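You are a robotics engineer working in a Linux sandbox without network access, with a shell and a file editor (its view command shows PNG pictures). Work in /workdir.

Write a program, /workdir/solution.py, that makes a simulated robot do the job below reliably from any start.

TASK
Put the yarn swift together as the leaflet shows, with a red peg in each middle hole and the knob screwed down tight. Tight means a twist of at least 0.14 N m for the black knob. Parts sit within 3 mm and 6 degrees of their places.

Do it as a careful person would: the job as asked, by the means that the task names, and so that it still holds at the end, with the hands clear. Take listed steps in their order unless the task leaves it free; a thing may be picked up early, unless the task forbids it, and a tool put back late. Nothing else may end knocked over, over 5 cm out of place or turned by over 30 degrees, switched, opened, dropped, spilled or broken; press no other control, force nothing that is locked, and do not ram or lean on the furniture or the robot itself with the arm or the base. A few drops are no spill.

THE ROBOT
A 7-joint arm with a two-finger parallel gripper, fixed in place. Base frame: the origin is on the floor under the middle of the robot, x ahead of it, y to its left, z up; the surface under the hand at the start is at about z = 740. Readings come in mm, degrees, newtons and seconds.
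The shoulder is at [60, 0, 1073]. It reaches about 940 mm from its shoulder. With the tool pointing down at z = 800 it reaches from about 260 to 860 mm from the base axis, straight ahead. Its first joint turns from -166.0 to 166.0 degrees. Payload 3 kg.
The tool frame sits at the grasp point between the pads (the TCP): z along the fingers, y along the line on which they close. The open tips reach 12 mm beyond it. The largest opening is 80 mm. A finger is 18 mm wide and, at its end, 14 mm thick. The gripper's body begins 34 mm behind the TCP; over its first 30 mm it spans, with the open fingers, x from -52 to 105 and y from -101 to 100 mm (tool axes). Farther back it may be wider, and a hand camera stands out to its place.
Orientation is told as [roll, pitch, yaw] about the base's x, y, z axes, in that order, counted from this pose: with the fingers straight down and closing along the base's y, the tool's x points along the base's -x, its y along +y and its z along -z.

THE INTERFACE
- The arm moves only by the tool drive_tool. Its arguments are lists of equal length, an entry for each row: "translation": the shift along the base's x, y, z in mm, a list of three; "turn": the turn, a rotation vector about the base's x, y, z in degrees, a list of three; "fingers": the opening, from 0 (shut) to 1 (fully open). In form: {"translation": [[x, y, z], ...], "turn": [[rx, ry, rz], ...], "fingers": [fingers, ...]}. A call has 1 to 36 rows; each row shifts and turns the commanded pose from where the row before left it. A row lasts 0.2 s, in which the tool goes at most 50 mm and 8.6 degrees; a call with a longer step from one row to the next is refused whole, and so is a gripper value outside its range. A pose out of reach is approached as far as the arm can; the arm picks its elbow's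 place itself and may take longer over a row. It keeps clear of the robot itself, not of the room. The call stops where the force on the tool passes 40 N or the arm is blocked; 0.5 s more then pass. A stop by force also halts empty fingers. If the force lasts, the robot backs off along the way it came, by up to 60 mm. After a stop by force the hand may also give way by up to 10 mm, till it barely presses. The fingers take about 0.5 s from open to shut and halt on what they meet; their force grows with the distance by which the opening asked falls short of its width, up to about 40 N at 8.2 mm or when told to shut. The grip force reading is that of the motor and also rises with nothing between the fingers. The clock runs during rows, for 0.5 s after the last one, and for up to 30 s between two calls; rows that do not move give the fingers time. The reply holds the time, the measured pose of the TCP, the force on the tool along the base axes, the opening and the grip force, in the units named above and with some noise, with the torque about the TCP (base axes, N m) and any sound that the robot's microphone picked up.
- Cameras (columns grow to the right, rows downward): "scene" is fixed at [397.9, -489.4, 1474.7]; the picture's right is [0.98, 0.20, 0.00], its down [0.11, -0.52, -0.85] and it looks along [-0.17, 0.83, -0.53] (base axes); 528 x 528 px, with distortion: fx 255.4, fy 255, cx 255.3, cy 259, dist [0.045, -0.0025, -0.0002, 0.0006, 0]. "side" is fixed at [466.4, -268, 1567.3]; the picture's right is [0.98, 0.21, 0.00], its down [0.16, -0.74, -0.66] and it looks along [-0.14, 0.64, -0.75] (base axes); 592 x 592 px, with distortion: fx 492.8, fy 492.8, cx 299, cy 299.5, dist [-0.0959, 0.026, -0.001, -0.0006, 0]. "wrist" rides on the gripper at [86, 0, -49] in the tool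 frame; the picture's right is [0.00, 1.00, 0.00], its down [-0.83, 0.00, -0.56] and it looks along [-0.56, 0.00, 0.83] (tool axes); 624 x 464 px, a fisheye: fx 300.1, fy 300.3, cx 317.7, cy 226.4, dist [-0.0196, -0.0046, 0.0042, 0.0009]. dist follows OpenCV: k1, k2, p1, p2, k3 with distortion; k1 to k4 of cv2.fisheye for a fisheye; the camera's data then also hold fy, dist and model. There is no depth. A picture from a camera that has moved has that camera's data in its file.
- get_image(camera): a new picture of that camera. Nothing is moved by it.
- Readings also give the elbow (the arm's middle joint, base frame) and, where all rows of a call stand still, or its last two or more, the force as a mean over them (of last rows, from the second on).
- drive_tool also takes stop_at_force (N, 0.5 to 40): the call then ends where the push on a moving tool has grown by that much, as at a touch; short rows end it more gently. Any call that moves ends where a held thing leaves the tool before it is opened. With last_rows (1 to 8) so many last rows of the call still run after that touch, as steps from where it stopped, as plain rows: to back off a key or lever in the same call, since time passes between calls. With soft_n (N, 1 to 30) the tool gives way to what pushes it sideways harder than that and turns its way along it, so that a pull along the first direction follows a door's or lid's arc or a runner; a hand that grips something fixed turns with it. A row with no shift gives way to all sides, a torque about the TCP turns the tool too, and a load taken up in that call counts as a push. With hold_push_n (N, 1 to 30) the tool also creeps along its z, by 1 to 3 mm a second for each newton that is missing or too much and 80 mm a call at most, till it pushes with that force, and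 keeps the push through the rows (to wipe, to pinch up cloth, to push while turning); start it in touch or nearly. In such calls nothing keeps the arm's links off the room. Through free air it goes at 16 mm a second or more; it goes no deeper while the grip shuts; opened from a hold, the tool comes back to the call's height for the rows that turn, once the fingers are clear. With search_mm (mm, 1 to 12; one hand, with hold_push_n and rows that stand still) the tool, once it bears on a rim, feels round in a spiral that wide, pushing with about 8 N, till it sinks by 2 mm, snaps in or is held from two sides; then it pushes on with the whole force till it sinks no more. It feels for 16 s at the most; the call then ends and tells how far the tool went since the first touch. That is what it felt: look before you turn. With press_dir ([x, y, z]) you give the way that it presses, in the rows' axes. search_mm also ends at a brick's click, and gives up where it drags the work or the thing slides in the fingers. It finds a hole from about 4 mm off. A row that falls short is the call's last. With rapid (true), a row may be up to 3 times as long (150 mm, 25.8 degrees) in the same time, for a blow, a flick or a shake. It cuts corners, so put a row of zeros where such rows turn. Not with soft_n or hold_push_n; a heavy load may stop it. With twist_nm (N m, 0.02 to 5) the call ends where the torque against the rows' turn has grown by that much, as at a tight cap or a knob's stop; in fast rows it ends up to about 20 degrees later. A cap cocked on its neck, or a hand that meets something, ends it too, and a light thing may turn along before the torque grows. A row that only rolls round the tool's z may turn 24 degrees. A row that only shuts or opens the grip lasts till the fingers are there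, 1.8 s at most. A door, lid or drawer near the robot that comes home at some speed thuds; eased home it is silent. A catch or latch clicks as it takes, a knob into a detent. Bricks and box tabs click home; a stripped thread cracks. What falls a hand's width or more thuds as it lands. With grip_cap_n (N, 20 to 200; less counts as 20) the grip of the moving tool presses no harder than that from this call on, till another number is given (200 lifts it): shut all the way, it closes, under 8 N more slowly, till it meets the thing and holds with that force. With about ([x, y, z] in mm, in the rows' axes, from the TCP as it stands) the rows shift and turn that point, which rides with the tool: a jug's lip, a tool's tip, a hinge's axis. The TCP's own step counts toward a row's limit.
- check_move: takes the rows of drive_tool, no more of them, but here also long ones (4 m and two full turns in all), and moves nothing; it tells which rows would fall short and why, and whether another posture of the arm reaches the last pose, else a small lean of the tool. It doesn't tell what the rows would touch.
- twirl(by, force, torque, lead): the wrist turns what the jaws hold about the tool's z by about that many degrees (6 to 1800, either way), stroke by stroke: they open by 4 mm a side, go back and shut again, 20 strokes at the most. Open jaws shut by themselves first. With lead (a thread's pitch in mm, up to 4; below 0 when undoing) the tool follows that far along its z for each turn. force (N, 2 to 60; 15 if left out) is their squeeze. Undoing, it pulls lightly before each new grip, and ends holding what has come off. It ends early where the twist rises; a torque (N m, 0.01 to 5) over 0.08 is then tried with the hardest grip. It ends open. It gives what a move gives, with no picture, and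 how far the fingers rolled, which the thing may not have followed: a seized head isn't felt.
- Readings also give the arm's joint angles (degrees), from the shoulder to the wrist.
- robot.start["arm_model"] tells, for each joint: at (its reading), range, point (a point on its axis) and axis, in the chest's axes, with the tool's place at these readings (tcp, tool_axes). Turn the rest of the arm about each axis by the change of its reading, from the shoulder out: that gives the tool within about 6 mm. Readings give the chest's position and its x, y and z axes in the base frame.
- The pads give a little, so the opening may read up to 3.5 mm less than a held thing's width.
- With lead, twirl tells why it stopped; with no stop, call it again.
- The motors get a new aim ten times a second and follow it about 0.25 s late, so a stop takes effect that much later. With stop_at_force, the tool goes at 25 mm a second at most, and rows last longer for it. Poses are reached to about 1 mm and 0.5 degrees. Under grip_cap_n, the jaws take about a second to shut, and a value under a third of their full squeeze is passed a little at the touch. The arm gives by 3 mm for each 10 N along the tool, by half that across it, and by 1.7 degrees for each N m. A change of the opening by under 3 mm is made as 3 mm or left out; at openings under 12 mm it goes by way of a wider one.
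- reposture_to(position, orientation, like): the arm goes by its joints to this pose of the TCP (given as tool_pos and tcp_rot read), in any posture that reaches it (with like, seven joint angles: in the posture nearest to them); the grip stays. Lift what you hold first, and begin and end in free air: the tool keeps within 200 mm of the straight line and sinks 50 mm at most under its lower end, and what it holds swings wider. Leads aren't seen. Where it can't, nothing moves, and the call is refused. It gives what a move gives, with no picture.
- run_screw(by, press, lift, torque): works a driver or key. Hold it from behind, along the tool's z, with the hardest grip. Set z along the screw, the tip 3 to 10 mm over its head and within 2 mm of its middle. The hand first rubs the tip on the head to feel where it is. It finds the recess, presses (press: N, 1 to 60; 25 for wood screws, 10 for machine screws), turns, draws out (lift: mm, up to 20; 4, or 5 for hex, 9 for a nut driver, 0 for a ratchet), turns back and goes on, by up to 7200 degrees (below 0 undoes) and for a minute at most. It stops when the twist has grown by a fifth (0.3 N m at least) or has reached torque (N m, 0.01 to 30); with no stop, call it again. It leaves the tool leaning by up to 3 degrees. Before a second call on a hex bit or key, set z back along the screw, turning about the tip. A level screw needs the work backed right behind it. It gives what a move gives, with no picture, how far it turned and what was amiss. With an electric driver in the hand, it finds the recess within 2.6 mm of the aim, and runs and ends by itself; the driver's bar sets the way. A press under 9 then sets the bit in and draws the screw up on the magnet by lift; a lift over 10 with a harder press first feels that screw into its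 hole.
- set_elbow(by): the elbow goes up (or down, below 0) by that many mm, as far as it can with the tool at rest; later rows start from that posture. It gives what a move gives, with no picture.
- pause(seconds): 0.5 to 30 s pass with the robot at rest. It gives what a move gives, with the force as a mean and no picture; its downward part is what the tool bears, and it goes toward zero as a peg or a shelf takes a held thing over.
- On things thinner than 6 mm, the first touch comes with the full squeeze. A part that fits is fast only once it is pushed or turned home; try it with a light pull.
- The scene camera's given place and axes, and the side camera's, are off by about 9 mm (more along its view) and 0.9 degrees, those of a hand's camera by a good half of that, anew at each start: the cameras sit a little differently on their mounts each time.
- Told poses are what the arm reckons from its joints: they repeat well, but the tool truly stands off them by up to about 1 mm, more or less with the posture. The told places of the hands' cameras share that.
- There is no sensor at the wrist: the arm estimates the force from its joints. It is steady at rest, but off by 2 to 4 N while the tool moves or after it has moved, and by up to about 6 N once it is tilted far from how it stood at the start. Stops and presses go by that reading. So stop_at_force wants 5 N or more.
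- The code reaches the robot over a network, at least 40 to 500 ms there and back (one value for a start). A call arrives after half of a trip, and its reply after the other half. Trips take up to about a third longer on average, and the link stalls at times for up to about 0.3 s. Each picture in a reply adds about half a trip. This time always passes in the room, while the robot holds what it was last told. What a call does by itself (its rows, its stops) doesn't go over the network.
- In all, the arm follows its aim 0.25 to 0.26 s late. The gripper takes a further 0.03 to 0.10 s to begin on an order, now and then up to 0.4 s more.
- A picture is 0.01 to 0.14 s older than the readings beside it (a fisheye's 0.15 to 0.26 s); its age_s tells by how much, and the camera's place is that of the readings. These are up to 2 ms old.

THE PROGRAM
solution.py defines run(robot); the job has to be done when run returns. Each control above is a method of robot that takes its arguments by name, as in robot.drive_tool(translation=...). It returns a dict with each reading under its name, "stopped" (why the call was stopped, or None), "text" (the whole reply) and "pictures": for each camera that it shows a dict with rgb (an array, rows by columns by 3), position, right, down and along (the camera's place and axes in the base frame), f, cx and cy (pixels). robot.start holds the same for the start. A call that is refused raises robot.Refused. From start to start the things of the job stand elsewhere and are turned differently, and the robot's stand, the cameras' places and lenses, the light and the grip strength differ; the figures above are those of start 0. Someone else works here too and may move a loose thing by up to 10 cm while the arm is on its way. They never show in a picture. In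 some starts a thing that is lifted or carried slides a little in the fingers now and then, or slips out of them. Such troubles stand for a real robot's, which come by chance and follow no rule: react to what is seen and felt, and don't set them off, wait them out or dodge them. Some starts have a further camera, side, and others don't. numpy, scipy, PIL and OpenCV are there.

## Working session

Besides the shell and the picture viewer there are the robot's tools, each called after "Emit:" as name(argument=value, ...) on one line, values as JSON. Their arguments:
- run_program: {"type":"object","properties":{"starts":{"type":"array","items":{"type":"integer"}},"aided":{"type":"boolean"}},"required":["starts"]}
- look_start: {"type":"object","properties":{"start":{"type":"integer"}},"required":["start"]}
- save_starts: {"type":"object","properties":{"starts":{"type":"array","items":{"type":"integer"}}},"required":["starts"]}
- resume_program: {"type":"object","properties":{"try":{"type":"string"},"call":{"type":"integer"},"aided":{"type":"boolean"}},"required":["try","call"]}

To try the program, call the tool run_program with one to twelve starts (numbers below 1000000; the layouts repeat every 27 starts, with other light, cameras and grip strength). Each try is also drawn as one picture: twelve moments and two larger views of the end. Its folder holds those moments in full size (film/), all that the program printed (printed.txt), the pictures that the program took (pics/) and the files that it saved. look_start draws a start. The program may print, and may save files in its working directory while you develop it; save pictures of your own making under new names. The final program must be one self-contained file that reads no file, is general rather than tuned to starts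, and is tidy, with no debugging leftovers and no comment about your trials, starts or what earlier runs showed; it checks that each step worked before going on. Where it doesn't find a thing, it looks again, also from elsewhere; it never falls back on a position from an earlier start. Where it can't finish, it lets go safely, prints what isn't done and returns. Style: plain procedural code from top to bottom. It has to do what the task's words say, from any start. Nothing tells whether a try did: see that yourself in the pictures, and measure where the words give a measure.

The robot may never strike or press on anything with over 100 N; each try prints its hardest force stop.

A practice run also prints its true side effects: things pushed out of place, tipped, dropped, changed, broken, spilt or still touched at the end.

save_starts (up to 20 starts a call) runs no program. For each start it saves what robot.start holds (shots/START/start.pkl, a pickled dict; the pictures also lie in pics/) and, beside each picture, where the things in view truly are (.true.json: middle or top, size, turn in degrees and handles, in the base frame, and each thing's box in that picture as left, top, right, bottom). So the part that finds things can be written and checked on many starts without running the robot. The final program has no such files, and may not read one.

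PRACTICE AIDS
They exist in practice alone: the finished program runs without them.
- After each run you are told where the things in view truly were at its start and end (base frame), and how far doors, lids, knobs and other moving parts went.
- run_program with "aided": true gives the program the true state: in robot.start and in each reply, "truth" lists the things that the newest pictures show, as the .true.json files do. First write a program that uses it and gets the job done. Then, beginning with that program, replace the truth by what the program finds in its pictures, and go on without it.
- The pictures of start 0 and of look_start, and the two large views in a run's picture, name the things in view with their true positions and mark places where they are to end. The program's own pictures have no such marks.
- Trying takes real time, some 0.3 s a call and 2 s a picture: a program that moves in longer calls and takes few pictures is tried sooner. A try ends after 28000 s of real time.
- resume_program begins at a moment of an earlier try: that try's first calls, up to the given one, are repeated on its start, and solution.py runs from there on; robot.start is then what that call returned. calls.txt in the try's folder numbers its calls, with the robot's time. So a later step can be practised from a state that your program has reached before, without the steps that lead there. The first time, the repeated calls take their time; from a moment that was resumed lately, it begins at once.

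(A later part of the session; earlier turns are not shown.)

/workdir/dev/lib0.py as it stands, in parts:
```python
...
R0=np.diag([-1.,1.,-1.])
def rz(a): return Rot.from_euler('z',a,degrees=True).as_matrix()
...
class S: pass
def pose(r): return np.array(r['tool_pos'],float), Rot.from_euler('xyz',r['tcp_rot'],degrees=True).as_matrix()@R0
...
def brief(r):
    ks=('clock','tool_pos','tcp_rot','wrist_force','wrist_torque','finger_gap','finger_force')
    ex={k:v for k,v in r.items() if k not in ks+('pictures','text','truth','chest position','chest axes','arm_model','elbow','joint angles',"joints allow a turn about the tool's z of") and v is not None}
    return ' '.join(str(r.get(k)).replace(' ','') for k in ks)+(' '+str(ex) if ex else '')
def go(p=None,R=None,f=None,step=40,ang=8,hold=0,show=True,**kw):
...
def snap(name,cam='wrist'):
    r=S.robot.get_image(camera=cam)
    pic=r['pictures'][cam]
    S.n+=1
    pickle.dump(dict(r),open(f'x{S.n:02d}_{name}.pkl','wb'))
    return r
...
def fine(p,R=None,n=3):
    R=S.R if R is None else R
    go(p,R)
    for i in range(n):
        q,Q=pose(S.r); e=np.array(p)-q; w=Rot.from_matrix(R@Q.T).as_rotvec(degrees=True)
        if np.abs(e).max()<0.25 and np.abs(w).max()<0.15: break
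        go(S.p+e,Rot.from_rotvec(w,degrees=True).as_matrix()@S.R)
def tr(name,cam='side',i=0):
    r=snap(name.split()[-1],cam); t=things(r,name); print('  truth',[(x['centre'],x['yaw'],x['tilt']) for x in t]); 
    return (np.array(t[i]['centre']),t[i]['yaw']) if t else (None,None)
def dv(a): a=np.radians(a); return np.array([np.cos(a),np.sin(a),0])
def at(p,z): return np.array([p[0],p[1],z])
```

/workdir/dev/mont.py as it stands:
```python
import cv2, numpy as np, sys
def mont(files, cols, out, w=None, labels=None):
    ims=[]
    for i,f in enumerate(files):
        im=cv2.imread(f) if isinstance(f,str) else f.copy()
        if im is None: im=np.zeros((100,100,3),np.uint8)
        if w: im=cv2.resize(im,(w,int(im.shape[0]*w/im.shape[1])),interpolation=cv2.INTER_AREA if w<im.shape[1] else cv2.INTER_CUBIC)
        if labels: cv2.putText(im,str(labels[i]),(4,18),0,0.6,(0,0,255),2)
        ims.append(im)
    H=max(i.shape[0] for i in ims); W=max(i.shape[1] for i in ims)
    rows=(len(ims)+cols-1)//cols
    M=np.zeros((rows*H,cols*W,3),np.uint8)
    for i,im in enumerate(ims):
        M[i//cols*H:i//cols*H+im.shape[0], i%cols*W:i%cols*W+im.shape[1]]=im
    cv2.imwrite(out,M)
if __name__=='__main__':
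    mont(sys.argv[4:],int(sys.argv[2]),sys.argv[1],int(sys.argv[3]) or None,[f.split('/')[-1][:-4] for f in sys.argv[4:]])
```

```bash
cd /workdir; head -52 runs/004_start0/printed.txt | cut -c1-190; python3 dev/mont.py view/a.png 4 468 $(ls runs/004_start0/pics/*wrist.png | tail -n +2)
```

```text
go [296. 423. 830.] 2.1 [295.9,423.0,830.0] [-0.2,0.0,45.0] [0.2,-0.3,0.1] [-0.09,-0.02,0.14] 80.1 0.0
  truth [([296.0, 423.0, 747.0], 20.0, 0)]
go [296. 423. 790.] 3.6 [295.6,423.2,791.0] [-0.2,-0.1,44.9] [-0.4,0.8,-0.2] [-0.19,0.14,0.1] 80.1 0.0
go [296. 423. 757.] 4.7 [296.0,422.7,757.4] [-0.1,0.0,44.9] [-0.8,-0.5,0.6] [-0.08,0.16,0.03] 80.1 0.1
go [296.  423.3 756.6] 5.7 [295.4,423.5,756.8] [-0.2,-0.1,44.9] [-0.2,-0.7,1.2] [-0.06,0.2,0.2] 80.1 0.1
go [296.6 422.8 756.8] 6.8 [296.2,422.8,756.8] [0.1,0.4,45.5] [-0.8,-0.1,0.7] [-0.12,-0.04,0.16] 80.1 0.1
go [296.4 423.  757. ] 7.8 [296.2,423.3,757.0] [0.3,-0.4,44.9] [-0.7,-0.1,0.5] [-0.08,0.13,0.19] 80.1 0.0
  truth [([296.0, 423.0, 747.0], 20.0, 0)]
go [296.4 423.  757. ] 9.5 [296.1,423.2,756.8] [0.3,-0.3,44.9] [-0.7,-0.3,0.6] [-0.04,0.09,0.17] 35.6 39.7 {'mean force': [-0.72, -0.32, 0.56]}
go [296.4 423.  787. ] 10.5 [296.1,423.0,787.6] [0.2,-0.3,44.9] [-1.5,-0.2,-2.4] [-0.17,-0.14,-0.14] 35.6 40.3
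  truth [([295.0, 423.0, 777.0], 20.0, 0)]
go [296. 423. 860.] 12.3 [295.6,422.5,859.9] [0.2,-0.2,44.9] [0.0,-0.5,-2.4] [-0.09,-0.01,-0.09] 35.6 40.4
go [425. 527. 860.] 14.3 [424.9,526.7,859.5] [0.2,-0.4,44.9] [0.0,-1.4,-1.7] [0.02,0.02,0.22] 35.6 40.2
go [425. 527. 843.] 15.3 [425.1,527.0,843.7] [0.2,-0.4,44.9] [-0.6,-0.7,-0.7] [0.07,-0.12,0.16] 35.6 39.4
go [424.9 527.  842.3] 16.3 [424.9,526.7,842.3] [0.2,-0.3,44.4] [-0.6,-0.7,-1.0] [-0.02,-0.04,0.1] 35.6 39.5
go [425.  527.3 843. ] 17.4 [424.6,526.8,843.3] [0.2,-0.3,44.9] [-0.6,-0.2,-1.2] [-0.03,-0.06,0.17] 35.6 40.1
go [425.4 527.5 842.7] 18.4 [424.7,526.8,843.2] [0.2,-0.3,44.9] [-0.7,-0.3,-1.1] [-0.03,-0.07,0.16] 35.6 39.9
  truth [([424.0, 527.0, 833.0], 20.0, 0)]
go [425. 527. 785.] 22.8 [425.7,526.7,791.1] [0.2,-0.3,44.9] [0.0,-1.5,2.2] [-0.15,0.19,0.22] 35.6 40.1 {'stopped': "stopped in row 15: the force on the tool changed by as much as was asked;
  truth [([425.0, 527.0, 781.0], 20.0, 0)]
go [425.7 526.7 791.1] 24.6 [425.3,527.7,791.0] [0.2,-0.3,44.4] [0.2,-0.3,0.6] [-0.17,0.16,0.22] 47.7 0.0 {'mean force': [0.15, -0.29, 0.87]}
go [425. 527. 900.] 26.0 [424.9,527.6,900.5] [0.2,-0.3,44.4] [-0.3,-0.7,-0.7] [0.04,0.05,0.14] 47.7 0.0
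  truth [([425.0, 527.0, 781.0], 20.0, 0)]
  truth [([58.0, 621.0, 750.0], -28.0, 0)]
go [ 84.5 606.9 900. ] 29.8 [83.4,607.9,899.8] [-0.2,0.1,-28.5] [0.1,-0.2,0.8] [-0.02,0.03,0.03] 63.8 0.0
go [ 84.5 606.9 800. ] 31.2 [83.5,608.3,800.3] [-0.2,0.3,-28.2] [-1.7,-0.1,0.2] [-0.16,-0.06,0.11] 63.8 0.1
  truth [([58.0, 621.0, 750.0], -28.0, 0)]
go [ 84.5 606.9 755. ] 33.0 [83.3,608.1,755.2] [-0.2,0.3,-28.2] [-0.6,-0.8,-0.7] [-0.02,0.08,0.03] 63.8 0.2
go [ 85.7 605.7 754.8] 34.0 [84.8,606.9,755.4] [0.2,-0.1,-28.1] [-1.4,-0.2,-0.8] [-0.15,0.0,0.08] 63.8 0.1
go [ 85.4 605.7 754.4] 35.0 [84.5,606.7,754.3] [0.1,-0.1,-28.2] [-1.1,-0.5,0.0] [-0.09,0.05,0.03] 63.8 0.0
go [ 85.4 606.  755.1] 36.1 [83.6,606.9,754.8] [-0.1,0.1,-27.8] [-0.7,-0.4,-0.1] [-0.11,0.03,0.16] 63.8 0.0
go [ 85.4 606.  755.1] 37.8 [84.1,606.9,754.6] [-0.1,0.1,-27.8] [-0.5,-0.2,0.1] [-0.14,0.05,0.24] 29.9 39.6 {'mean force': [-0.36, -0.18, 0.15]}
go [ 85.4 606.  785.1] 38.8 [84.3,606.2,785.0] [-0.2,0.0,-27.8] [-0.1,0.5,-1.9] [-0.21,0.04,0.1] 29.9 39.9
  truth [([58.0, 620.0, 780.0], -28.0, 0)]
go [ 84.5 606.9 900. ] 40.8 [83.4,607.1,899.3] [-0.2,0.0,-27.8] [-0.5,1.0,-1.3] [-0.31,-0.07,0.13] 29.9 39.6
go [455. 527. 900.] 43.6 [455.0,527.6,899.8] [0.0,0.0,-0.5] [-1.6,-0.1,-1.1] [-0.2,-0.04,-0.02] 29.9 40.2
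go [455. 527. 841.] 44.8 [455.3,527.4,841.1] [-0.1,0.1,-0.5] [-1.0,-0.1,-0.2] [-0.1,0.04,0.15] 29.9 40.0
go [454.7 526.6 840.9] 45.9 [453.8,527.1,840.5] [-0.2,0.1,0.0] [-0.6,0.3,-0.8] [-0.12,0.07,0.16] 29.9 40.5
go [455.9 526.5 841.4] 46.9 [455.1,527.1,841.1] [0.3,0.1,0.0] [-1.2,0.2,-1.0] [-0.17,0.05,0.21] 29.9 39.8
go [455.8 526.4 841.3] 47.9 [454.9,527.6,841.6] [-0.2,-0.1,0.1] [-1.3,-0.2,-1.6] [-0.18,0.11,0.21] 29.9 39.7
  truth [([425.0, 528.0, 837.0], 0.0, 0)]
go [455. 527. 795.] 50.7 [455.4,527.1,822.5] [-0.3,-0.1,0.1] [-0.9,-1.5,-0.8] [0.1,0.0,0.16] 29.9 39.9 {'stopped': "stopped in row 7: the force on the tool changed by as much as was asked; t
  truth [([425.0, 527.0, 818.0], 0.0, 0)]
go [455.4 527.1 822.5] 52.4 [454.4,527.5,823.5] [-0.2,-0.1,0.1] [-0.8,-0.1,1.0] [-0.03,0.03,0.02] 56.1 0.1 {'mean force': [-0.55, -0.71, 0.4]}
go [455. 527. 900.] 53.6 [454.0,527.3,901.6] [-0.2,-0.1,0.1] [-0.6,-0.4,-0.3] [-0.14,0.12,0.12] 56.1 0.1
  truth [([425.0, 527.0, 798.0], 0.0, 0)]
  truth [([465.0, 198.0, 750.0], -38.0, 0)]
go [488.6 179.5 900. ] 57.5 [487.9,179.4,901.1] [0.3,0.1,-37.8] [-0.2,-0.1,0.4] [-0.2,0.04,0.07] 64.0 0.0
go [488.6 179.5 800. ] 58.9 [488.1,179.7,800.4] [0.3,0.1,-37.7] [-0.5,-0.2,0.8] [-0.15,0.08,0.29] 64.0 0.1
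  truth [([465.0, 198.0, 750.0], -38.0, 0)]
go [488.6 179.5 755. ] 60.6 [487.5,180.2,755.9] [0.2,0.1,-37.7] [0.5,0.5,0.2] [-0.27,0.04,0.23] 64.0 0.0
go [489.8 178.9 754.1] 61.7 [488.8,179.2,755.2] [0.2,0.1,-38.2] [-0.1,1.2,0.3] [-0.39,0.05,0.15] 64.0 0.0
```

View /workdir/view/a.png

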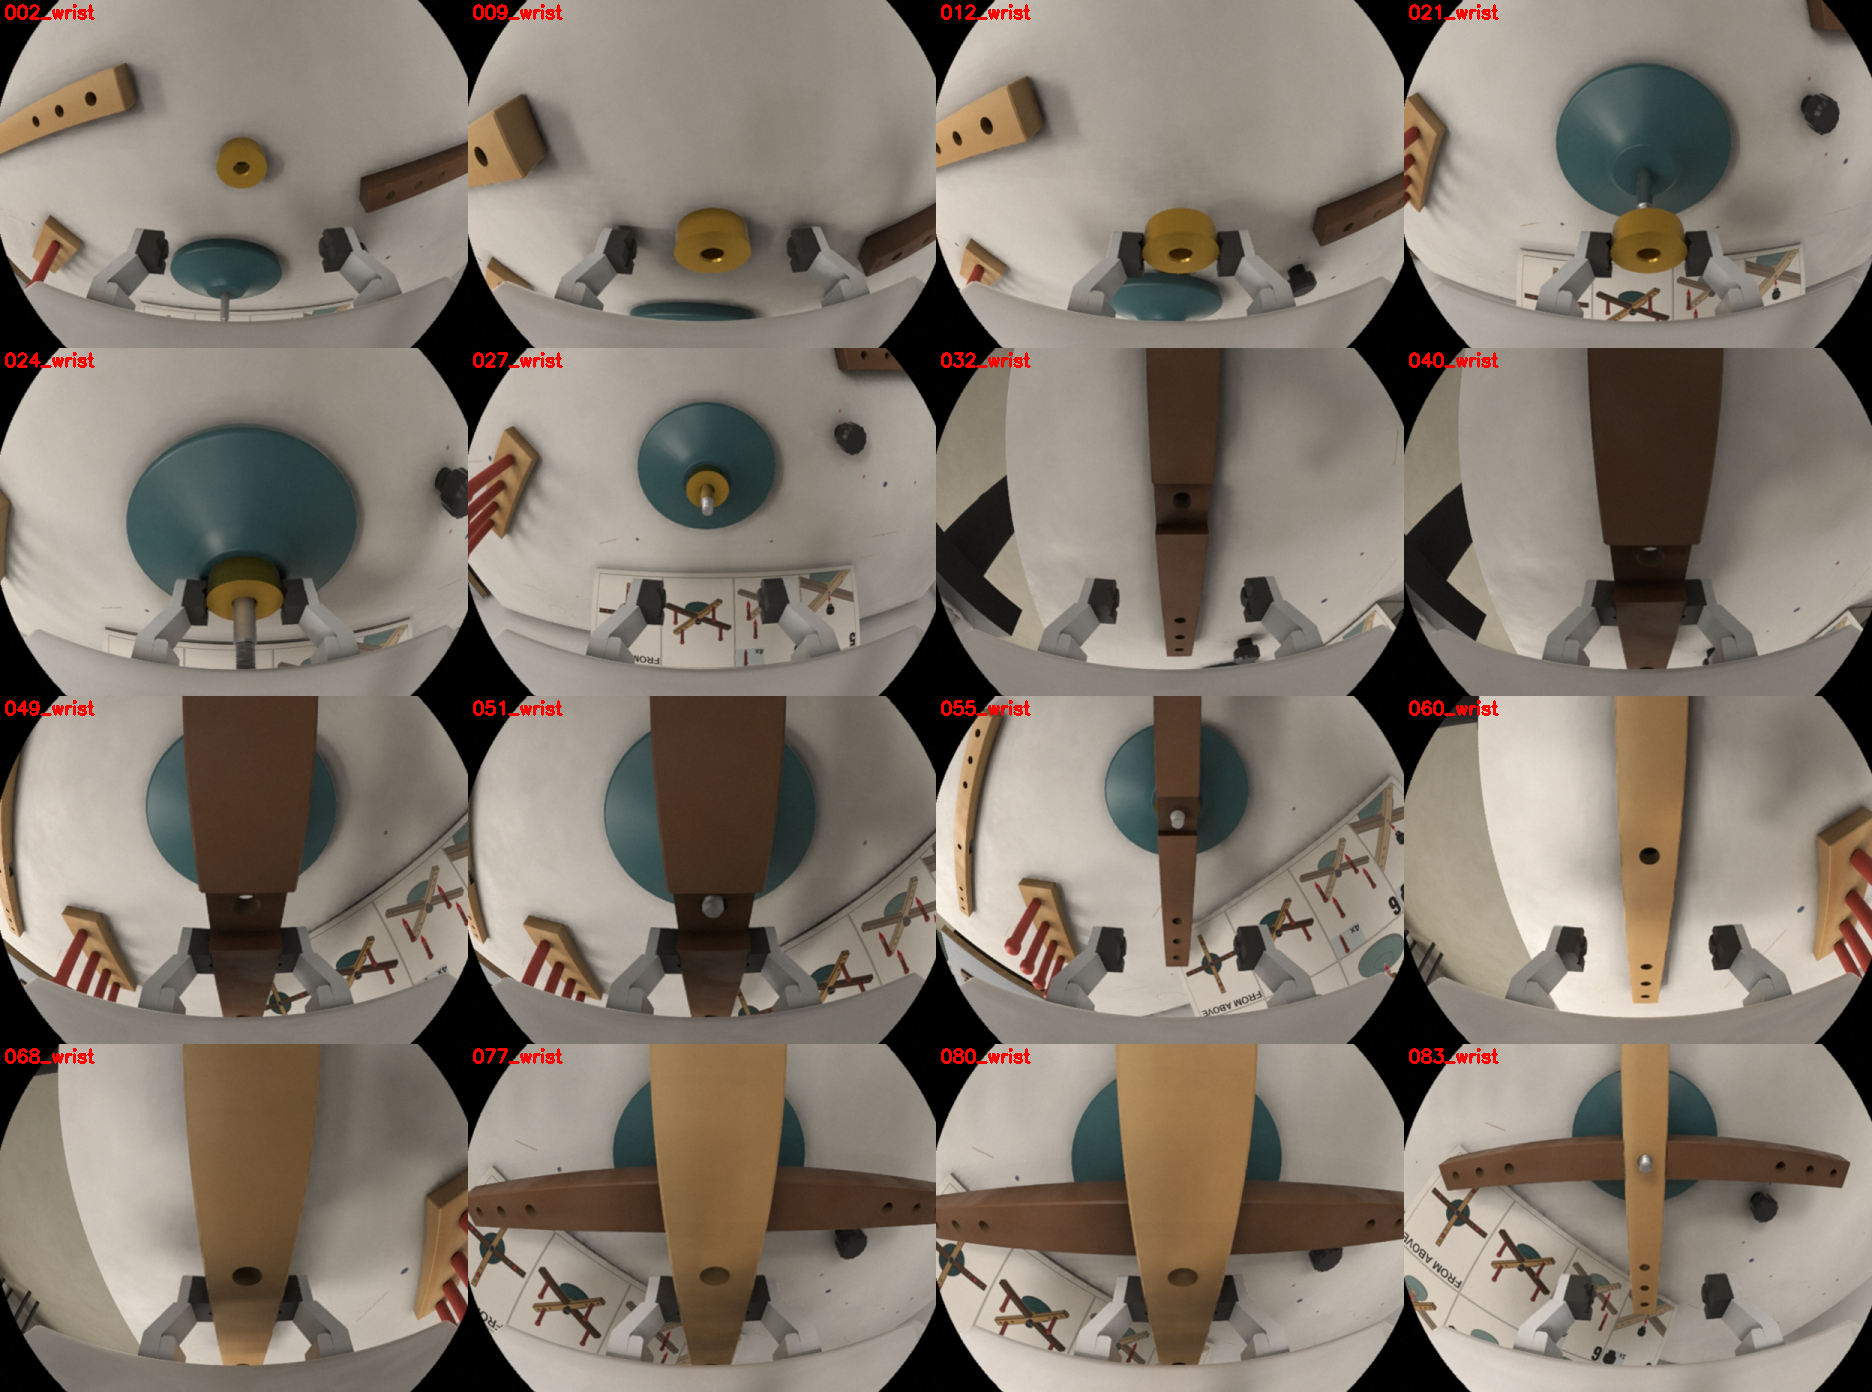

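```bash
cd /workdir; cat dev/lib0.py > solution.py; cat >> solution.py <<'E'
def run(robot):
    S.robot=robot
    r=robot.pause(seconds=0.5); robot.start=r if 'tool_pos' not in robot.start else robot.start
    S.r=r; S.p,S.R=pose(r); S.f=0.7; S.n=0
    F=np.array([425,527,0.])
    go(S.p+[0,0,30])
    c,_=tr('black knob','side')
    go(at(c,900),rz(45)@R0); go(at(c,810))
    c,_=tr('black knob','wrist')
    go(at(c,810)); go(at(c,763)); go(f=0); go(S.p+[0,0,30]); tr('black knob','wrist')
    go(at(c,880)); go(at(F,880)); fine(at(F,850),n=1); tr('black knob','wrist')
    go(at(F,825),step=3,stop_at_force=6); tr('black knob','wrist')
    go(hold=8,hold_push_n=6); tr('black knob','wrist')
    for i in range(4):
        r=robot.twirl(by=720,force=20,torque=0.2,lead=1.25); print(brief(r)); S.r=r; S.p,S.R=pose(r)
        tr('black knob','wrist'); print('  ',[(t['name'][:5],t['centre'],t['yaw']) for t in snap('a','side')['truth'] if t['name'][:3] not in('red','peg')])
        if r['stopped']: break
    go(f=0.7); go(S.p+[0,0,80]); tr('black knob','wrist')
E
```

```text
(no output)
```

Emit:
resume_program(try="004_start0", call=69, aided=true)

```text
start 0: the program ran to its end; ended at 287 s after 35 calls; force stops 0; side effects: none; picture: runs/005_start0/film.png
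truly, at the start (base frame, mm): swift foot middle [425.0, 527.0, 781.0], turned -67.0 degrees; brass collar middle [296.0, 423.0, 747.0], turned 20.0 degrees; dark lower arm middle [58.0, 621.0, 750.0], turned -28.0 degrees; pale upper arm middle [465.0, 198.0, 750.0], turned -38.0 degrees; red peg middle [563.0, 327.0, 799.0], turned -7.0 degrees; red peg middle [613.0, 321.0, 799.0], turned -7.0 degrees; red peg middle [662.0, 316.0, 799.0], turned -7.0 degrees; red peg middle [712.0, 310.0, 799.0], turned -7.0 degrees; black knob middle [286.0, 597.0, 755.0], turned -119.0 degrees; peg block middle [638.0, 319.0, 749.0], turned -7.0 degrees
truly, at the end (base frame, mm): swift foot middle [425.0, 527.0, 781.0], turned -67.0 degrees; dark lower arm middle [425.0, 527.0, 798.0], turned 1.0 degrees; pale upper arm middle [424.0, 527.0, 798.0], turned 90.0 degrees; red peg middle [563.0, 327.0, 799.0], turned -7.0 degrees; red peg middle [613.0, 321.0, 799.0], turned -7.0 degrees; red peg middle [662.0, 316.0, 799.0], turned -7.0 degrees; red peg middle [712.0, 310.0, 799.0], turned -7.0 degrees; black knob middle [425.0, 527.0, 825.0], turned 148.0 degrees; leaflet middle [579.0, 729.0, 873.0], turned -46.0 degrees; peg block middle [638.0, 319.0, 749.0], turned -7.0 degrees
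uch as was asked; the commanded pose now lies on the row's line, as far along as the tool got"}
  truth [([422.0, 526.0, 837.0], -119.0, 2)]
go [424.1 526.9 848.6] 106.0 [424.3,527.0,848.7] [0.0,0.2,44.7] [-0.4,-1.2,5.2] [-0.24,0.2,0.18] 31.2 39.7 {'mean force': [-0.31, -1.16, 5.41]}
  truth [([422.0, 527.0, 837.0], -119.0, 2)]
157.9 [425.8,526.3,847.4] [0.7,0.5,44.5] [0.1,0.0,0.6] [-0.12,-0.15,0.18] 49.1 0.0 {'mean force': [0.06, -0.13, 0.53], 'fingers rolled': 720.0, 'strokes': 6}
  truth [([425.0, 527.0, 830.0], -101.0, 0)]
   [('swift', [425.0, 527.0, 781.0], -67.0), ('brass', [425.0, 527.0, 781.0], 20.0), ('dark ', [425.0, 527.0, 798.0], 1.0), ('pale ', [425.0, 527.0, 798.0], 90.0), ('black', [425.0, 527.0, 830.0], -101.0), ('leafl', [579.0, 729.0, 873.0], -46.0)]
212.1 [426.1,526.8,846.0] [1.3,0.5,43.5] [0.0,-0.4,-1.0] [-0.27,-0.05,0.06] 48.8 0.1 {'mean force': [0.12, -0.45, -1.07], 'fingers rolled': 720.0, 'strokes': 6}
  truth [([425.0, 527.0, 827.0], -100.0, 0)]
   [('swift', [425.0, 527.0, 781.0], -67.0), ('brass', [425.0, 527.0, 781.0], 20.0), ('dark ', [425.0, 527.0, 798.0], 1.0), ('pale ', [425.0, 527.0, 798.0], 90.0), ('black', [425.0, 527.0, 827.0], -100.0), ('leafl', [579.0, 729.0, 873.0], -46.0)]
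266.4 [425.9,526.8,843.8] [1.5,0.7,42.8] [0.4,-0.4,0.1] [-0.22,0.27,0.11] 49.7 0.0 {'mean force': [0.54, -0.58, 0.04], 'fingers rolled': 720.0, 'strokes': 6}
  truth [([425.0, 527.0, 825.0], -99.0, 0)]
   [('swift', [425.0, 527.0, 781.0], -67.0), ('brass', [425.0, 527.0, 781.0], 20.0), ('dark ', [425.0, 527.0, 798.0], 1.0), ('pale ', [424.0, 527.0, 798.0], 90.0), ('black', [425.0, 527.0, 825.0], -99.0), ('leafl', [579.0, 729.0, 873.0], -46.0)]
283.6 [425.5,526.8,843.1] [-1.2,1.1,-74.7] [0.0,-0.5,-0.3] [-0.12,0.07,-0.03] 49.5 0.2 {'stopped': 'the twist at the wrist rose to the torque asked for', 'mean force': [0.03, -0.65, -0.21], 'fingers rolled': 83.0, 'strokes': 3}
  truth [([425.0, 527.0, 825.0], 148.0, 0)]
   [('swift', [425.0, 527.0, 781.0], -67.0), ('brass', [425.0, 527.0, 781.0], 20.0), ('dark ', [425.0, 527.0, 798.0], 1.0), ('pale ', [424.0, 527.0, 798.0], 90.0), ('black', [425.0, 527.0, 825.0], 148.0), ('leafl', [579.0, 729.0, 873.0], -46.0)]
go [425.5 526.8 843.1] 285.6 [425.5,526.9,843.1] [-1.2,1.1,-74.7] [0.0,-0.5,-0.3] [-0.14,0.07,-0.04] 56.3 0.2 {'mean force': [-0.03, -0.61, -0.28]}
go [425.5 526.8 923.1] 286.8 [425.2,527.0,923.0] [-1.2,1.2,-74.7] [-1.2,-0.8,-1.6] [-0.1,0.06,0.05] 56.3 0.0
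  truth [([425.0, 527.0, 825.0], 148.0, 0)]
```

```bash
cd /workdir; head -18 runs/005_start0/printed.txt | cut -c1-150; python3 dev/mont.py view/a.png 4 468 $(ls runs/005_start0/pics/*wrist.png | tail -n 10 | sed -n '1,6p;9,10p'); tail -3 runs/005_start0/calls.txt
```

```text
go [424.8 557.1 930.7] 85.5 [424.7,557.2,929.8] [-0.3,-0.1,90.0] [0.3,-0.7,-1.2] [-0.09,-0.02,0.0] 56.1 0.1
  truth [([286.0, 597.0, 755.0], -119.0, 0)]
go [286. 597. 900.] 88.0 [286.7,597.3,899.7] [-0.2,0.1,45.0] [0.4,-1.8,0.0] [0.17,0.12,0.12] 56.1 0.0
go [286. 597. 810.] 89.6 [285.8,597.0,809.9] [-0.1,0.2,45.3] [0.1,0.2,-0.2] [-0.06,-0.01,0.14] 56.1 0.1
  truth [([286.0, 597.0, 755.0], -119.0, 0)]
go [286. 597. 810.] 91.2 [285.7,596.9,810.1] [-0.1,0.2,45.3] [0.3,0.2,-0.1] [-0.09,0.04,0.14] 56.1 0.1 {'mean force': [0.2, 0.17, -0.11]}
go [286. 597. 763.] 92.5 [286.9,598.4,767.8] [-1.3,-0.2,45.1] [-1.3,-1.7,9.6] [-0.55,-0.7,0.0] 56.1 0.1
go [286. 597. 763.] 94.2 [286.9,598.4,767.3] [-1.6,-0.1,45.2] [-0.6,-0.6,8.9] [-0.6,-0.72,-0.04] 31.2 40.4 {'mean force': [-0.37, -0.69, 9.13]}
go [286. 597. 793.] 95.4 [286.4,597.0,792.7] [0.0,0.2,45.2] [-0.1,-0.4,-0.9] [-0.11,0.03,0.16] 31.2 39.8
  truth [([284.0, 596.0, 781.0], -119.0, 2)]
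go [286. 597. 880.] 97.3 [285.7,596.7,880.4] [0.0,0.2,45.2] [0.1,-0.7,-2.3] [-0.03,0.14,0.03] 31.2 40.0
go [425. 527. 880.] 98.9 [424.9,527.1,879.7] [0.0,0.2,45.3] [-0.9,-1.2,-0.3] [0.07,0.02,0.06] 31.2 39.0
go [425. 527. 850.] 100.0 [426.1,527.3,850.5] [0.0,0.1,45.2] [0.4,-0.3,0.4] [-0.08,0.17,0.18] 31.2 39.6
go [423.9 526.7 849.5] 101.0 [423.6,526.9,848.9] [0.0,0.1,44.7] [0.7,0.0,0.5] [-0.17,0.13,0.18] 31.2 40.5
  truth [([422.0, 526.0, 837.0], -119.0, 2)]
go [425. 527. 825.] 102.9 [424.1,526.9,848.6] [0.0,0.2,44.7] [0.6,0.1,1.5] [-0.21,0.18,0.18] 31.2 40.0 {'stopped': "stopped in row 3: the force on the
  truth [([422.0, 526.0, 837.0], -119.0, 2)]
go [424.1 526.9 848.6] 106.0 [424.3,527.0,848.7] [0.0,0.2,44.7] [-0.4,-1.2,5.2] [-0.24,0.2,0.18] 31.2 39.7 {'mean force': [-0.31, -1.16, 5.41]}
102 285.6 s drive_tool
103 286.8 s drive_tool
104 287.2 s get_image
```

View /workdir/view/a.png

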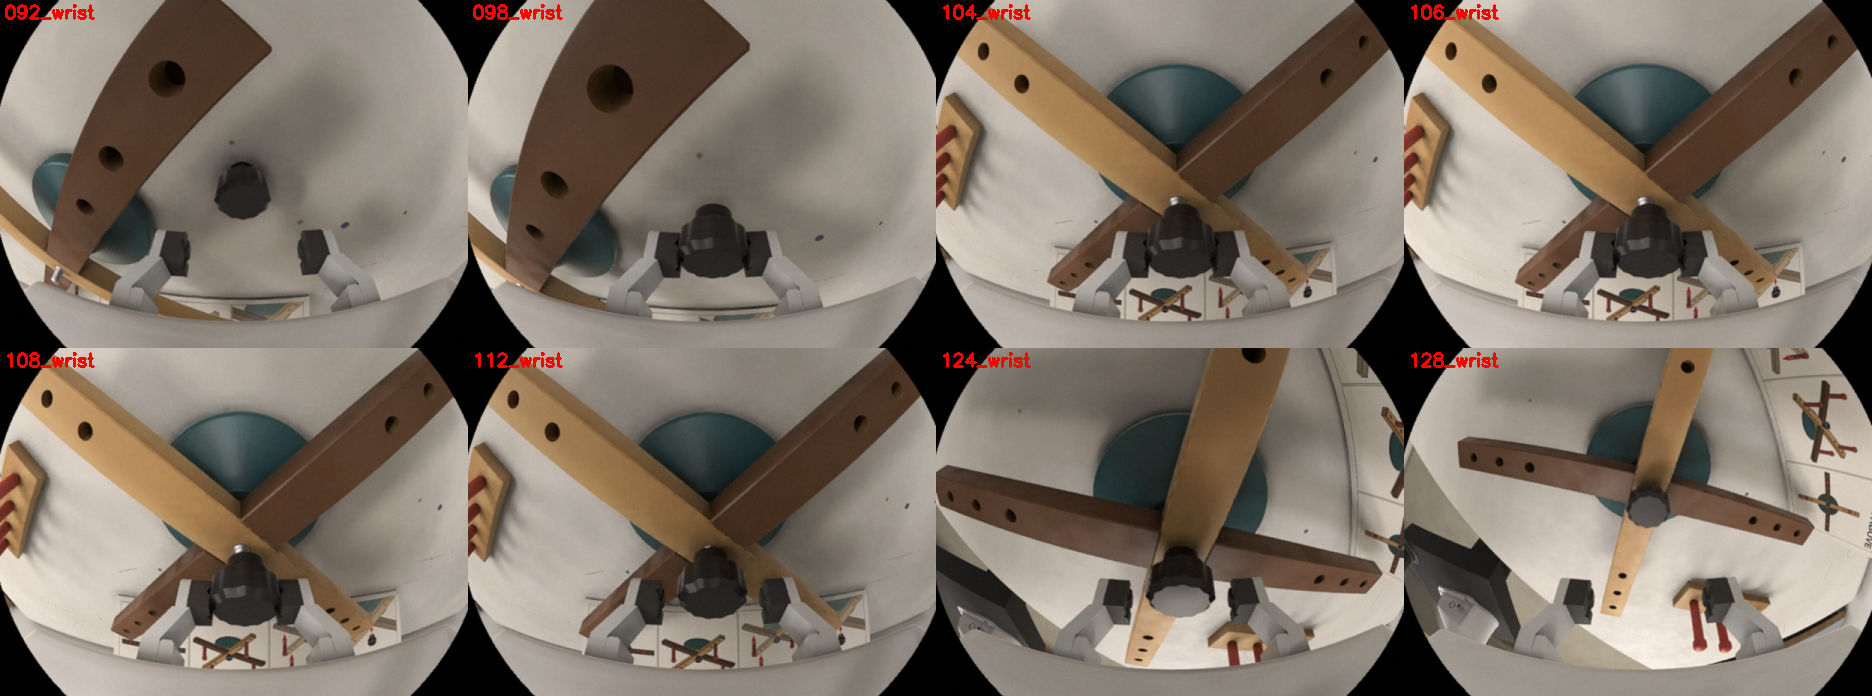

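```bash
cd /workdir; cat dev/lib0.py > solution.py; cat >> solution.py <<'E'
def run(robot):
    S.robot=robot
    r=robot.pause(seconds=0.5)
    S.r=r; S.p,S.R=pose(r); S.f=0.7; S.n=0
    F=np.array([425,527,0.])
    def allt():
        print('  ',[(t['name'][:5],t['centre'],t['yaw'],t['tilt']) for t in snap('a','side')['truth'] if t['name'][:3] not in('lea','bra')])
    go(S.p+[0,0,60])
    for c,h,zg,off in (([563,327,0],F+dv(270)*145,822,0),([613,321,0],F+dv(180.7)*145,822,1.5)):
        c=np.array(c,float)
        go(at(c,980),rz(-7 if off==0 else 83)@R0 if off else rz(83)@R0,f=0.45); go(at(c,880)); snap('pre')
        fine(at(c,zg),n=1); go(f=0); snap('held')
        go(at(c,zg+30),step=5); snap('up'); allt()
        go(at(c,950)); go(at(h,950),rz(45)@R0); fine(at(h,zg+63+8)+[off,0,0],n=1); snap('over'); allt()
        go(at(h,zg+63-20)+[off,0,0],step=2,stop_at_force=6); snap('in'); allt()
        go(hold=6,hold_push_n=6);  allt()
        go(hold=6,hold_push_n=12,search_mm=4); snap('in'); allt()
        go(f=0.5); go(S.p+[0,0,80]); snap('done'); allt()
E
```

```text
(no output)
```

Emit:
resume_program(try="005_start0", call=104, aided=true)

```text
start 0: the program ran to its end; ended at 388 s after 58 calls; force stops 1, the hardest at 44 N; side effects: none; picture: runs/006_start0/film.png
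truly, at the start (base frame, mm): swift foot middle [425.0, 527.0, 781.0], turned -67.0 degrees; brass collar middle [296.0, 423.0, 747.0], turned 20.0 degrees; dark lower arm middle [58.0, 621.0, 750.0], turned -28.0 degrees; pale upper arm middle [465.0, 198.0, 750.0], turned -38.0 degrees; red peg middle [563.0, 327.0, 799.0], turned -7.0 degrees; red peg middle [613.0, 321.0, 799.0], turned -7.0 degrees; red peg middle [662.0, 316.0, 799.0], turned -7.0 degrees; red peg middle [712.0, 310.0, 799.0], turned -7.0 degrees; black knob middle [286.0, 597.0, 755.0], turned -119.0 degrees; peg block middle [638.0, 319.0, 749.0], turned -7.0 degrees
truly, at the end (base frame, mm): swift foot middle [425.0, 527.0, 781.0], turned -67.0 degrees; dark lower arm middle [425.0, 527.0, 798.0], turned 1.0 degrees; pale upper arm middle [425.0, 527.0, 798.0], turned 93.0 degrees; red peg middle [431.0, 382.0, 847.0], turned -40.0 degrees; red peg middle [318.0, 446.0, 749.0], turned -17.0 degrees; red peg middle [668.0, 316.0, 799.0], turned -7.0 degrees; red peg middle [712.0, 310.0, 799.0], turned -7.0 degrees; black knob middle [425.0, 527.0, 825.0], turned 148.0 degrees; leaflet middle [579.0, 729.0, 873.0], turned -46.0 degrees
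, 'stops so far': '1, the hardest at 44 N', 'stopped in row 11': "the force on the tool changed by as much as was asked; the commanded pose now lies on the row's line, as far along as the tool got"}
   [('swift', [425.0, 527.0, 781.0], -67.0, 0), ('dark ', [424.0, 527.0, 799.0], 2.0, 4), ('pale ', [425.0, 527.0, 799.0], 92.0, 4), ('red p', [424.0, 380.0, 847.0], -39.0, 7), ('red p', [280.0, 525.0, 854.0], -44.0, 0), ('red p', [668.0, 316.0, 799.0], -7.0, 7), ('red p', [712.0, 310.0, 799.0], -7.0, 0), ('black', [425.0, 527.0, 825.0], 148.0, 0), ('peg b', [637.0, 319.0, 749.0], -7.0, 0)]
go [280.9 525.1 878.2] 365.1 [281.1,525.3,877.3] [0.0,-0.3,44.8] [-0.8,0.2,6.4] [-0.15,-0.02,0.18] 16.1 40.1 {'mean force': [-0.78, -0.07, 5.28], 'stops so far': '1, the hardest at 44 N'}
   [('swift', [425.0, 527.0, 781.0], -67.0, 0), ('dark ', [424.0, 527.0, 799.0], 2.0, 4), ('pale ', [425.0, 527.0, 799.0], 92.0, 4), ('red p', [424.0, 381.0, 847.0], -39.0, 7), ('red p', [280.0, 525.0, 853.0], -44.0, 0), ('red p', [668.0, 316.0, 799.0], -7.0, 7), ('red p', [712.0, 310.0, 799.0], -7.0, 0), ('black', [424.0, 527.0, 825.0], 148.0, 0), ('peg b', [637.0, 319.0, 749.0], -7.0, 0)]
go [281.1 525.3 877.3] 382.6 [281.6,525.0,876.2] [0.1,0.0,43.8] [-2.3,0.1,8.4] [-0.25,0.07,0.08] 16.1 40.0 {'mean force': [-0.66, -0.4, 7.75], 'the tool went since the first touch': [0.5, -0.5, -1.1], 'stops so far': '1, the hardest at 44 N'}
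   [('swift', [425.0, 527.0, 781.0], -67.0, 0), ('dark ', [424.0, 527.0, 799.0], 2.0, 4), ('pale ', [425.0, 527.0, 799.0], 92.0, 4), ('red p', [424.0, 381.0, 848.0], -40.0, 7), ('red p', [280.0, 524.0, 853.0], -45.0, 1), ('red p', [668.0, 316.0, 799.0], -7.0, 7), ('red p', [712.0, 310.0, 799.0], -7.0, 0), ('black', [425.0, 527.0, 825.0], 148.0, 0), ('peg b', [637.0, 319.0, 749.0], -7.0, 0)]
go [281.6 525.  876.2] 385.8 [281.8,524.6,877.4] [0.0,0.0,43.8] [-0.6,0.1,0.4] [-0.22,0.05,-0.04] 40.0 0.1 {'mean force': [-0.61, -0.06, 0.54], 'stops so far': '1, the hardest at 44 N'}
go [281.6 525.  956.2] 387.0 [281.8,523.4,952.6] [0.0,0.0,44.3] [-0.4,0.0,-0.7] [-0.13,-0.04,0.09] 40.0 0.0 {'stops so far': '1, the hardest at 44 N'}
   [('swift', [425.0, 527.0, 781.0], -67.0, 0), ('dark ', [425.0, 527.0, 798.0], 1.0, 0), ('pale ', [425.0, 527.0, 798.0], 93.0, 0), ('red p', [432.0, 381.0, 847.0], -40.0, 1), ('red p', [317.0, 446.0, 749.0], -9.0, 88), ('red p', [668.0, 316.0, 799.0], -7.0, 7), ('red p', [712.0, 310.0, 799.0], -7.0, 0), ('black', [425.0, 527.0, 825.0], 148.0, 0)]
```

```bash
cd /workdir; cat runs/006_start0/printed.txt | sed -e 's/\.0\b//g' -e "s/('peg b.*//" -e "s/('black[^)]*), //"| cut -c1-330; python3 dev/mont.py view/a.png 4 468 $(ls runs/006_start0/pics/*wrist.png | tail -n 14 | sed -n '1,7p;11,14p')
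```

```text
go [425.3 526.8 982.9] 289.9 [425.4,527,983.1] [-1.2,1.2,-74.7] [1.1,-0.3,-0.9] [-0.08,0.06,-0.13] 56.3 0.1
go [563. 327. 980.] 294.7 [563.4,327,981.1] [-0.2,-0.1,83.4] [-0.7,0.4,-0.4] [-0.25,0.23,-0.01] 36.3 0
go [563. 327. 880.] 296.3 [563.2,326.2,880.5] [0,0.1,83.1] [0.3,0,1.2] [-0.03,0.2,0.06] 36.3 0.1
go [563. 327. 822.] 298 [563.9,326.8,823] [0,0.1,83.1] [0.2,-1,0.7] [-0.07,0.19,0.1] 36.3 0.1
go [562.1 327.2 821. ] 299.1 [562.3,326.6,822] [-0.1,0.1,83.1] [0.3,-0.6,0.3] [-0.16,0.17,0.01] 36.3 0.1
go [562.1 327.2 821. ] 300.3 [562.5,326.7,822.1] [-0.1,0.1,82.6] [0.8,-0.5,0.2] [-0.1,0.17,0.02] 16.1 40.3 {'mean force': [0.61, -0.62, 0.24]}
go [563. 327. 852.] 303 [562.9,327,853.4] [-0.1,0.1,82.6] [-0.8,-1.3,-2.2] [-0.09,0.03,-0.02] 16.1 39.8
   [('swift', [425, 527, 781], -67, 0), ('dark ', [425, 527, 798], 1, 0), ('pale ', [424, 527, 798], 90, 0), ('red p', [562, 328, 830], -6, 0), ('red p', [619, 321, 799], -7, 9), ('red p', [662, 316, 799], -7, 0), ('red p', [712, 310, 799], -7, 0), 
go [563. 327. 950.] 305.5 [563.4,326.5,951.5] [0,0.1,82.6] [-0.4,0.6,-0.2] [-0.21,0.12,-0.11] 16.1 40.2
go [425. 382. 950.] 307.3 [424.6,381.7,950.6] [0,0,44.8] [0,-0.7,-0.5] [-0.09,0,0.08] 16.1 40.1
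go [425. 382. 893.] 308.5 [425.2,381.9,894.3] [0,0,45] [-0.2,-0.9,0] [-0.05,0.14,0.12] 16.1 39.7
go [424.8 382.1 891.7] 309.6 [425.2,381.9,892.9] [0,0.1,45] [-0.4,-0.5,0.3] [-0.15,0.14,0.13] 16.1 40.1
   [('swift', [425, 527, 781], -67, 0), ('dark ', [425, 527, 798], 1, 0), ('pale ', [424, 527, 798], 90, 0), ('red p', [425, 382, 870], -44, 0), ('red p', [619, 321, 799], -7, 9), ('red p', [662, 316, 799], -7, 0), ('red p', [712, 310, 799], -7, 0), 
go [425. 382. 865.] 314.2 [424.7,382,866.1] [0,0,45] [0.8,-0.9,0.6] [-0.04,0.3,0.11] 16.1 40.2
   [('swift', [425, 527, 781], -67, 0), ('dark ', [425, 527, 798], 0, 0), ('pale ', [424, 527, 799], 90, 2), ('red p', [424, 382, 843], -44, 0), ('red p', [619, 321, 799], -7, 9), ('red p', [662, 316, 799], -7, 0), ('red p', [712, 310, 799], -7, 0), 
go [425. 382. 865.] 317.4 [426,381.5,862.6] [0.1,-0.1,44.8] [0.5,-5,6.4] [-0.07,0.12,0.07] 16.1 40.1 {'mean force': [0.36, -3.24, 4.67]}
   [('swift', [425, 527, 781], -67, 0), ('dark ', [425, 527, 798], 0, 0), ('pale ', [424, 527, 799], 91, 3), ('red p', [425, 382, 840], -44, 0), ('red p', [619, 321, 799], -7, 9), ('red p', [662, 316, 799], -7, 0), ('red p', [712, 310, 799], -7, 0), 
go [426.  381.5 862.6] 335 [428.1,375.6,860.7] [0.3,-0.5,48.4] [0.2,0.8,9.7] [0.14,0.08,0.09] 15.8 40 {'mean force': [-0.27, 0.13, 7.59], 'the tool went since the first touch': [2.1, -5.9, -1.9]}
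   [('swift', [425, 527, 781], -67, 0), ('dark ', [424, 527, 798], 2, 0), ('pale ', [424, 527, 799], 92, 4), ('red p', [428, 378, 838], -38, 5), ('red p', [619, 321, 799], -7, 9), ('red p', [662, 316, 799], -7, 0), ('red p', [712, 310, 799], -7, 0), 
go [428.1 375.6 860.7] 338.1 [427.6,375.8,861.6] [0.2,-0.4,48.4] [0.6,-0.4,-0.3] [0,0.19,0.13] 39.8 0.1 {'mean force': [0.64, -0.42, 0.08]}
go [428.1 375.6 940.7] 339.5 [428.2,374.1,936.5] [-0.2,-0.2,48.4] [0.3,-1,0.7] [-0.01,0.12,-0.13] 39.8 0.1
   [('swift', [425, 527, 781], -67, 0), ('dark ', [424, 527, 798], 2, 0), ('pale ', [424, 527, 798], 92, 0), ('red p', [430, 382, 847], -38, 0), ('red p', [619, 321, 799], -7, 9), ('red p', [662, 316, 799], -7, 0), ('red p', [712, 310, 799], -7, 0), 
go [613. 321. 980.] 342.3 [613.8,319.3,975.6] [-0.2,0.6,83.2] [-1.5,-0.3,-0.6] [-0.25,-0.17,0.18] 35.9 0.1
go [613. 321. 880.] 343.7 [613.2,319.4,876.2] [-0.2,0.6,83.1] [-0.1,-0.4,0.4] [-0.02,0.05,0.03] 35.9 0.1
go [613. 321. 822.] 345.6 [621.8,323,858.8] [-2.4,-0.3,83.1] [-1.5,-0.3,0.4] [-0.11,-0.01,0.15] 35.9 0 {'stopped': 'stopped in row 2: the force on the tool passed its limit at 44 N (the readings are from after the stop); the commanded pose is now the measured one', 'stops so far': '1, the hardest at 44 N', 'stopped in row 2': 't
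go [613. 321. 822.] 346.6 [613.8,321.6,823.7] [0.3,-0.1,83] [0.1,-0.2,1] [0.04,0.2,0.11] 35.9 0.1 {'stops so far': '1, the hardest at 44 N'}
go [613. 321. 822.] 347.9 [613.5,321.3,823.2] [0.4,-0.1,83] [0.1,-0.2,0.6] [-0.02,0.22,0.1] 16.1 39.8 {'mean force': [0.2, -0.19, 0.55], 'stops so far': '1, the hardest at 44 N'}
go [613. 321. 852.] 350.4 [613.4,321.4,853] [0.4,-0.1,83.1] [-0.3,-0.7,-0.9] [-0.03,-0.03,-0.12] 16.1 40.2 {'stops so far': '1, the hardest at 44 N'}
   [('swift', [425, 527, 781], -67, 0), ('dark ', [424, 527, 798], 2, 0), ('pale ', [424, 527, 798], 92, 0), ('red p', [430, 382, 847], -38, 1), ('red p', [612, 321, 829], -6, 1), ('red p', [668, 316, 799], -7, 7), ('red p', [712, 310, 799], -7, 0), 
go [613. 321. 950.] 352.8 [613.2,320.2,951.4] [0.4,0,83] [0.2,0.1,-1.3] [-0.19,0.01,0.02] 16.1 40.1 {'stops so far': '1, the hardest at 44 N'}
go [280.  525.2 950. ] 355.6 [280.5,525.7,951.5] [0.5,-0.2,45.1] [0.5,0.1,0.2] [-0.06,0.09,0.1] 16.1 39.8 {'stops so far': '1, the hardest at 44 N'}
go [281.5 525.2 893. ] 356.9 [282.2,525.3,894.3] [0.5,-0.1,45.3] [-0.4,0.3,0.9] [-0.16,-0.07,0.03] 16.1 40.1 {'stops so far': '1, the hardest at 44 N'}
go [280.8 525.2 891.7] 357.9 [281.2,525,893.2] [0.1,0.2,44.8] [-0.8,0.4,0.7] [-0.1,0.06,-0.03] 16.1 40 {'stops so far': '1, the hardest at 44 N'}
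   [('swift', [425, 527, 781], -67, 0), ('dark ', [424, 527, 798], 2, 0), ('pale ', [424, 527, 798], 92, 0), ('red p', [430, 382, 847], -38, 1), ('red p', [280, 524, 869], -44, 0), ('red p', [668, 316, 799], -7, 7), ('red p', [712, 310, 799], -7, 0), 
go [281.5 525.2 865. ] 361.9 [280.9,525.1,878.2] [-0.2,-0.2,44.8] [-0.5,0.1,2.4] [-0.15,-0.04,0.13] 16.1 40 {'stopped': "stopped in row 11: the force on the tool changed by as much as was asked; the commanded pose now lies on the row's line, as far along as the tool got", 'stops so far': '1, the hardest at 44 N', 'stopped in row
   [('swift', [425, 527, 781], -67, 0), ('dark ', [424, 527, 799], 2, 4), ('pale ', [425, 527, 799], 92, 4), ('red p', [424, 380, 847], -39, 7), ('red p', [280, 525, 854], -44, 0), ('red p', [668, 316, 799], -7, 7), ('red p', [712, 310, 799], -7, 0), 
go [280.9 525.1 878.2] 365.1 [281.1,525.3,877.3] [0,-0.3,44.8] [-0.8,0.2,6.4] [-0.15,-0.02,0.18] 16.1 40.1 {'mean force': [-0.78, -0.07, 5.28], 'stops so far': '1, the hardest at 44 N'}
   [('swift', [425, 527, 781], -67, 0), ('dark ', [424, 527, 799], 2, 4), ('pale ', [425, 527, 799], 92, 4), ('red p', [424, 381, 847], -39, 7), ('red p', [280, 525, 853], -44, 0), ('red p', [668, 316, 799], -7, 7), ('red p', [712, 310, 799], -7, 0), 
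go [281.1 525.3 877.3] 382.6 [281.6,525,876.2] [0.1,0,43.8] [-2.3,0.1,8.4] [-0.25,0.07,0.08] 16.1 40 {'mean force': [-0.66, -0.4, 7.75], 'the tool went since the first touch': [0.5, -0.5, -1.1], 'stops so far': '1, the hardest at 44 N'}
   [('swift', [425, 527, 781], -67, 0), ('dark ', [424, 527, 799], 2, 4), ('pale ', [425, 527, 799], 92, 4), ('red p', [424, 381, 848], -40, 7), ('red p', [280, 524, 853], -45, 1), ('red p', [668, 316, 799], -7, 7), ('red p', [712, 310, 799], -7, 0), 
go [281.6 525.  876.2] 385.8 [281.8,524.6,877.4] [0,0,43.8] [-0.6,0.1,0.4] [-0.22,0.05,-0.04] 40 0.1 {'mean force': [-0.61, -0.06, 0.54], 'stops so far': '1, the hardest at 44 N'}
go [281.6 525.  956.2] 387 [281.8,523.4,952.6] [0,0,44.3] [-0.4,0,-0.7] [-0.13,-0.04,0.09] 40 0 {'stops so far': '1, the hardest at 44 N'}
   [('swift', [425, 527, 781], -67, 0), ('dark ', [425, 527, 798], 1, 0), ('pale ', [425, 527, 798], 93, 0), ('red p', [432, 381, 847], -40, 1), ('red p', [317, 446, 749], -9, 88), ('red p', [668, 316, 799], -7, 7), ('red p', [712, 310, 799], -7, 0), ('black', [425, 527, 825], 148, 0)]
```

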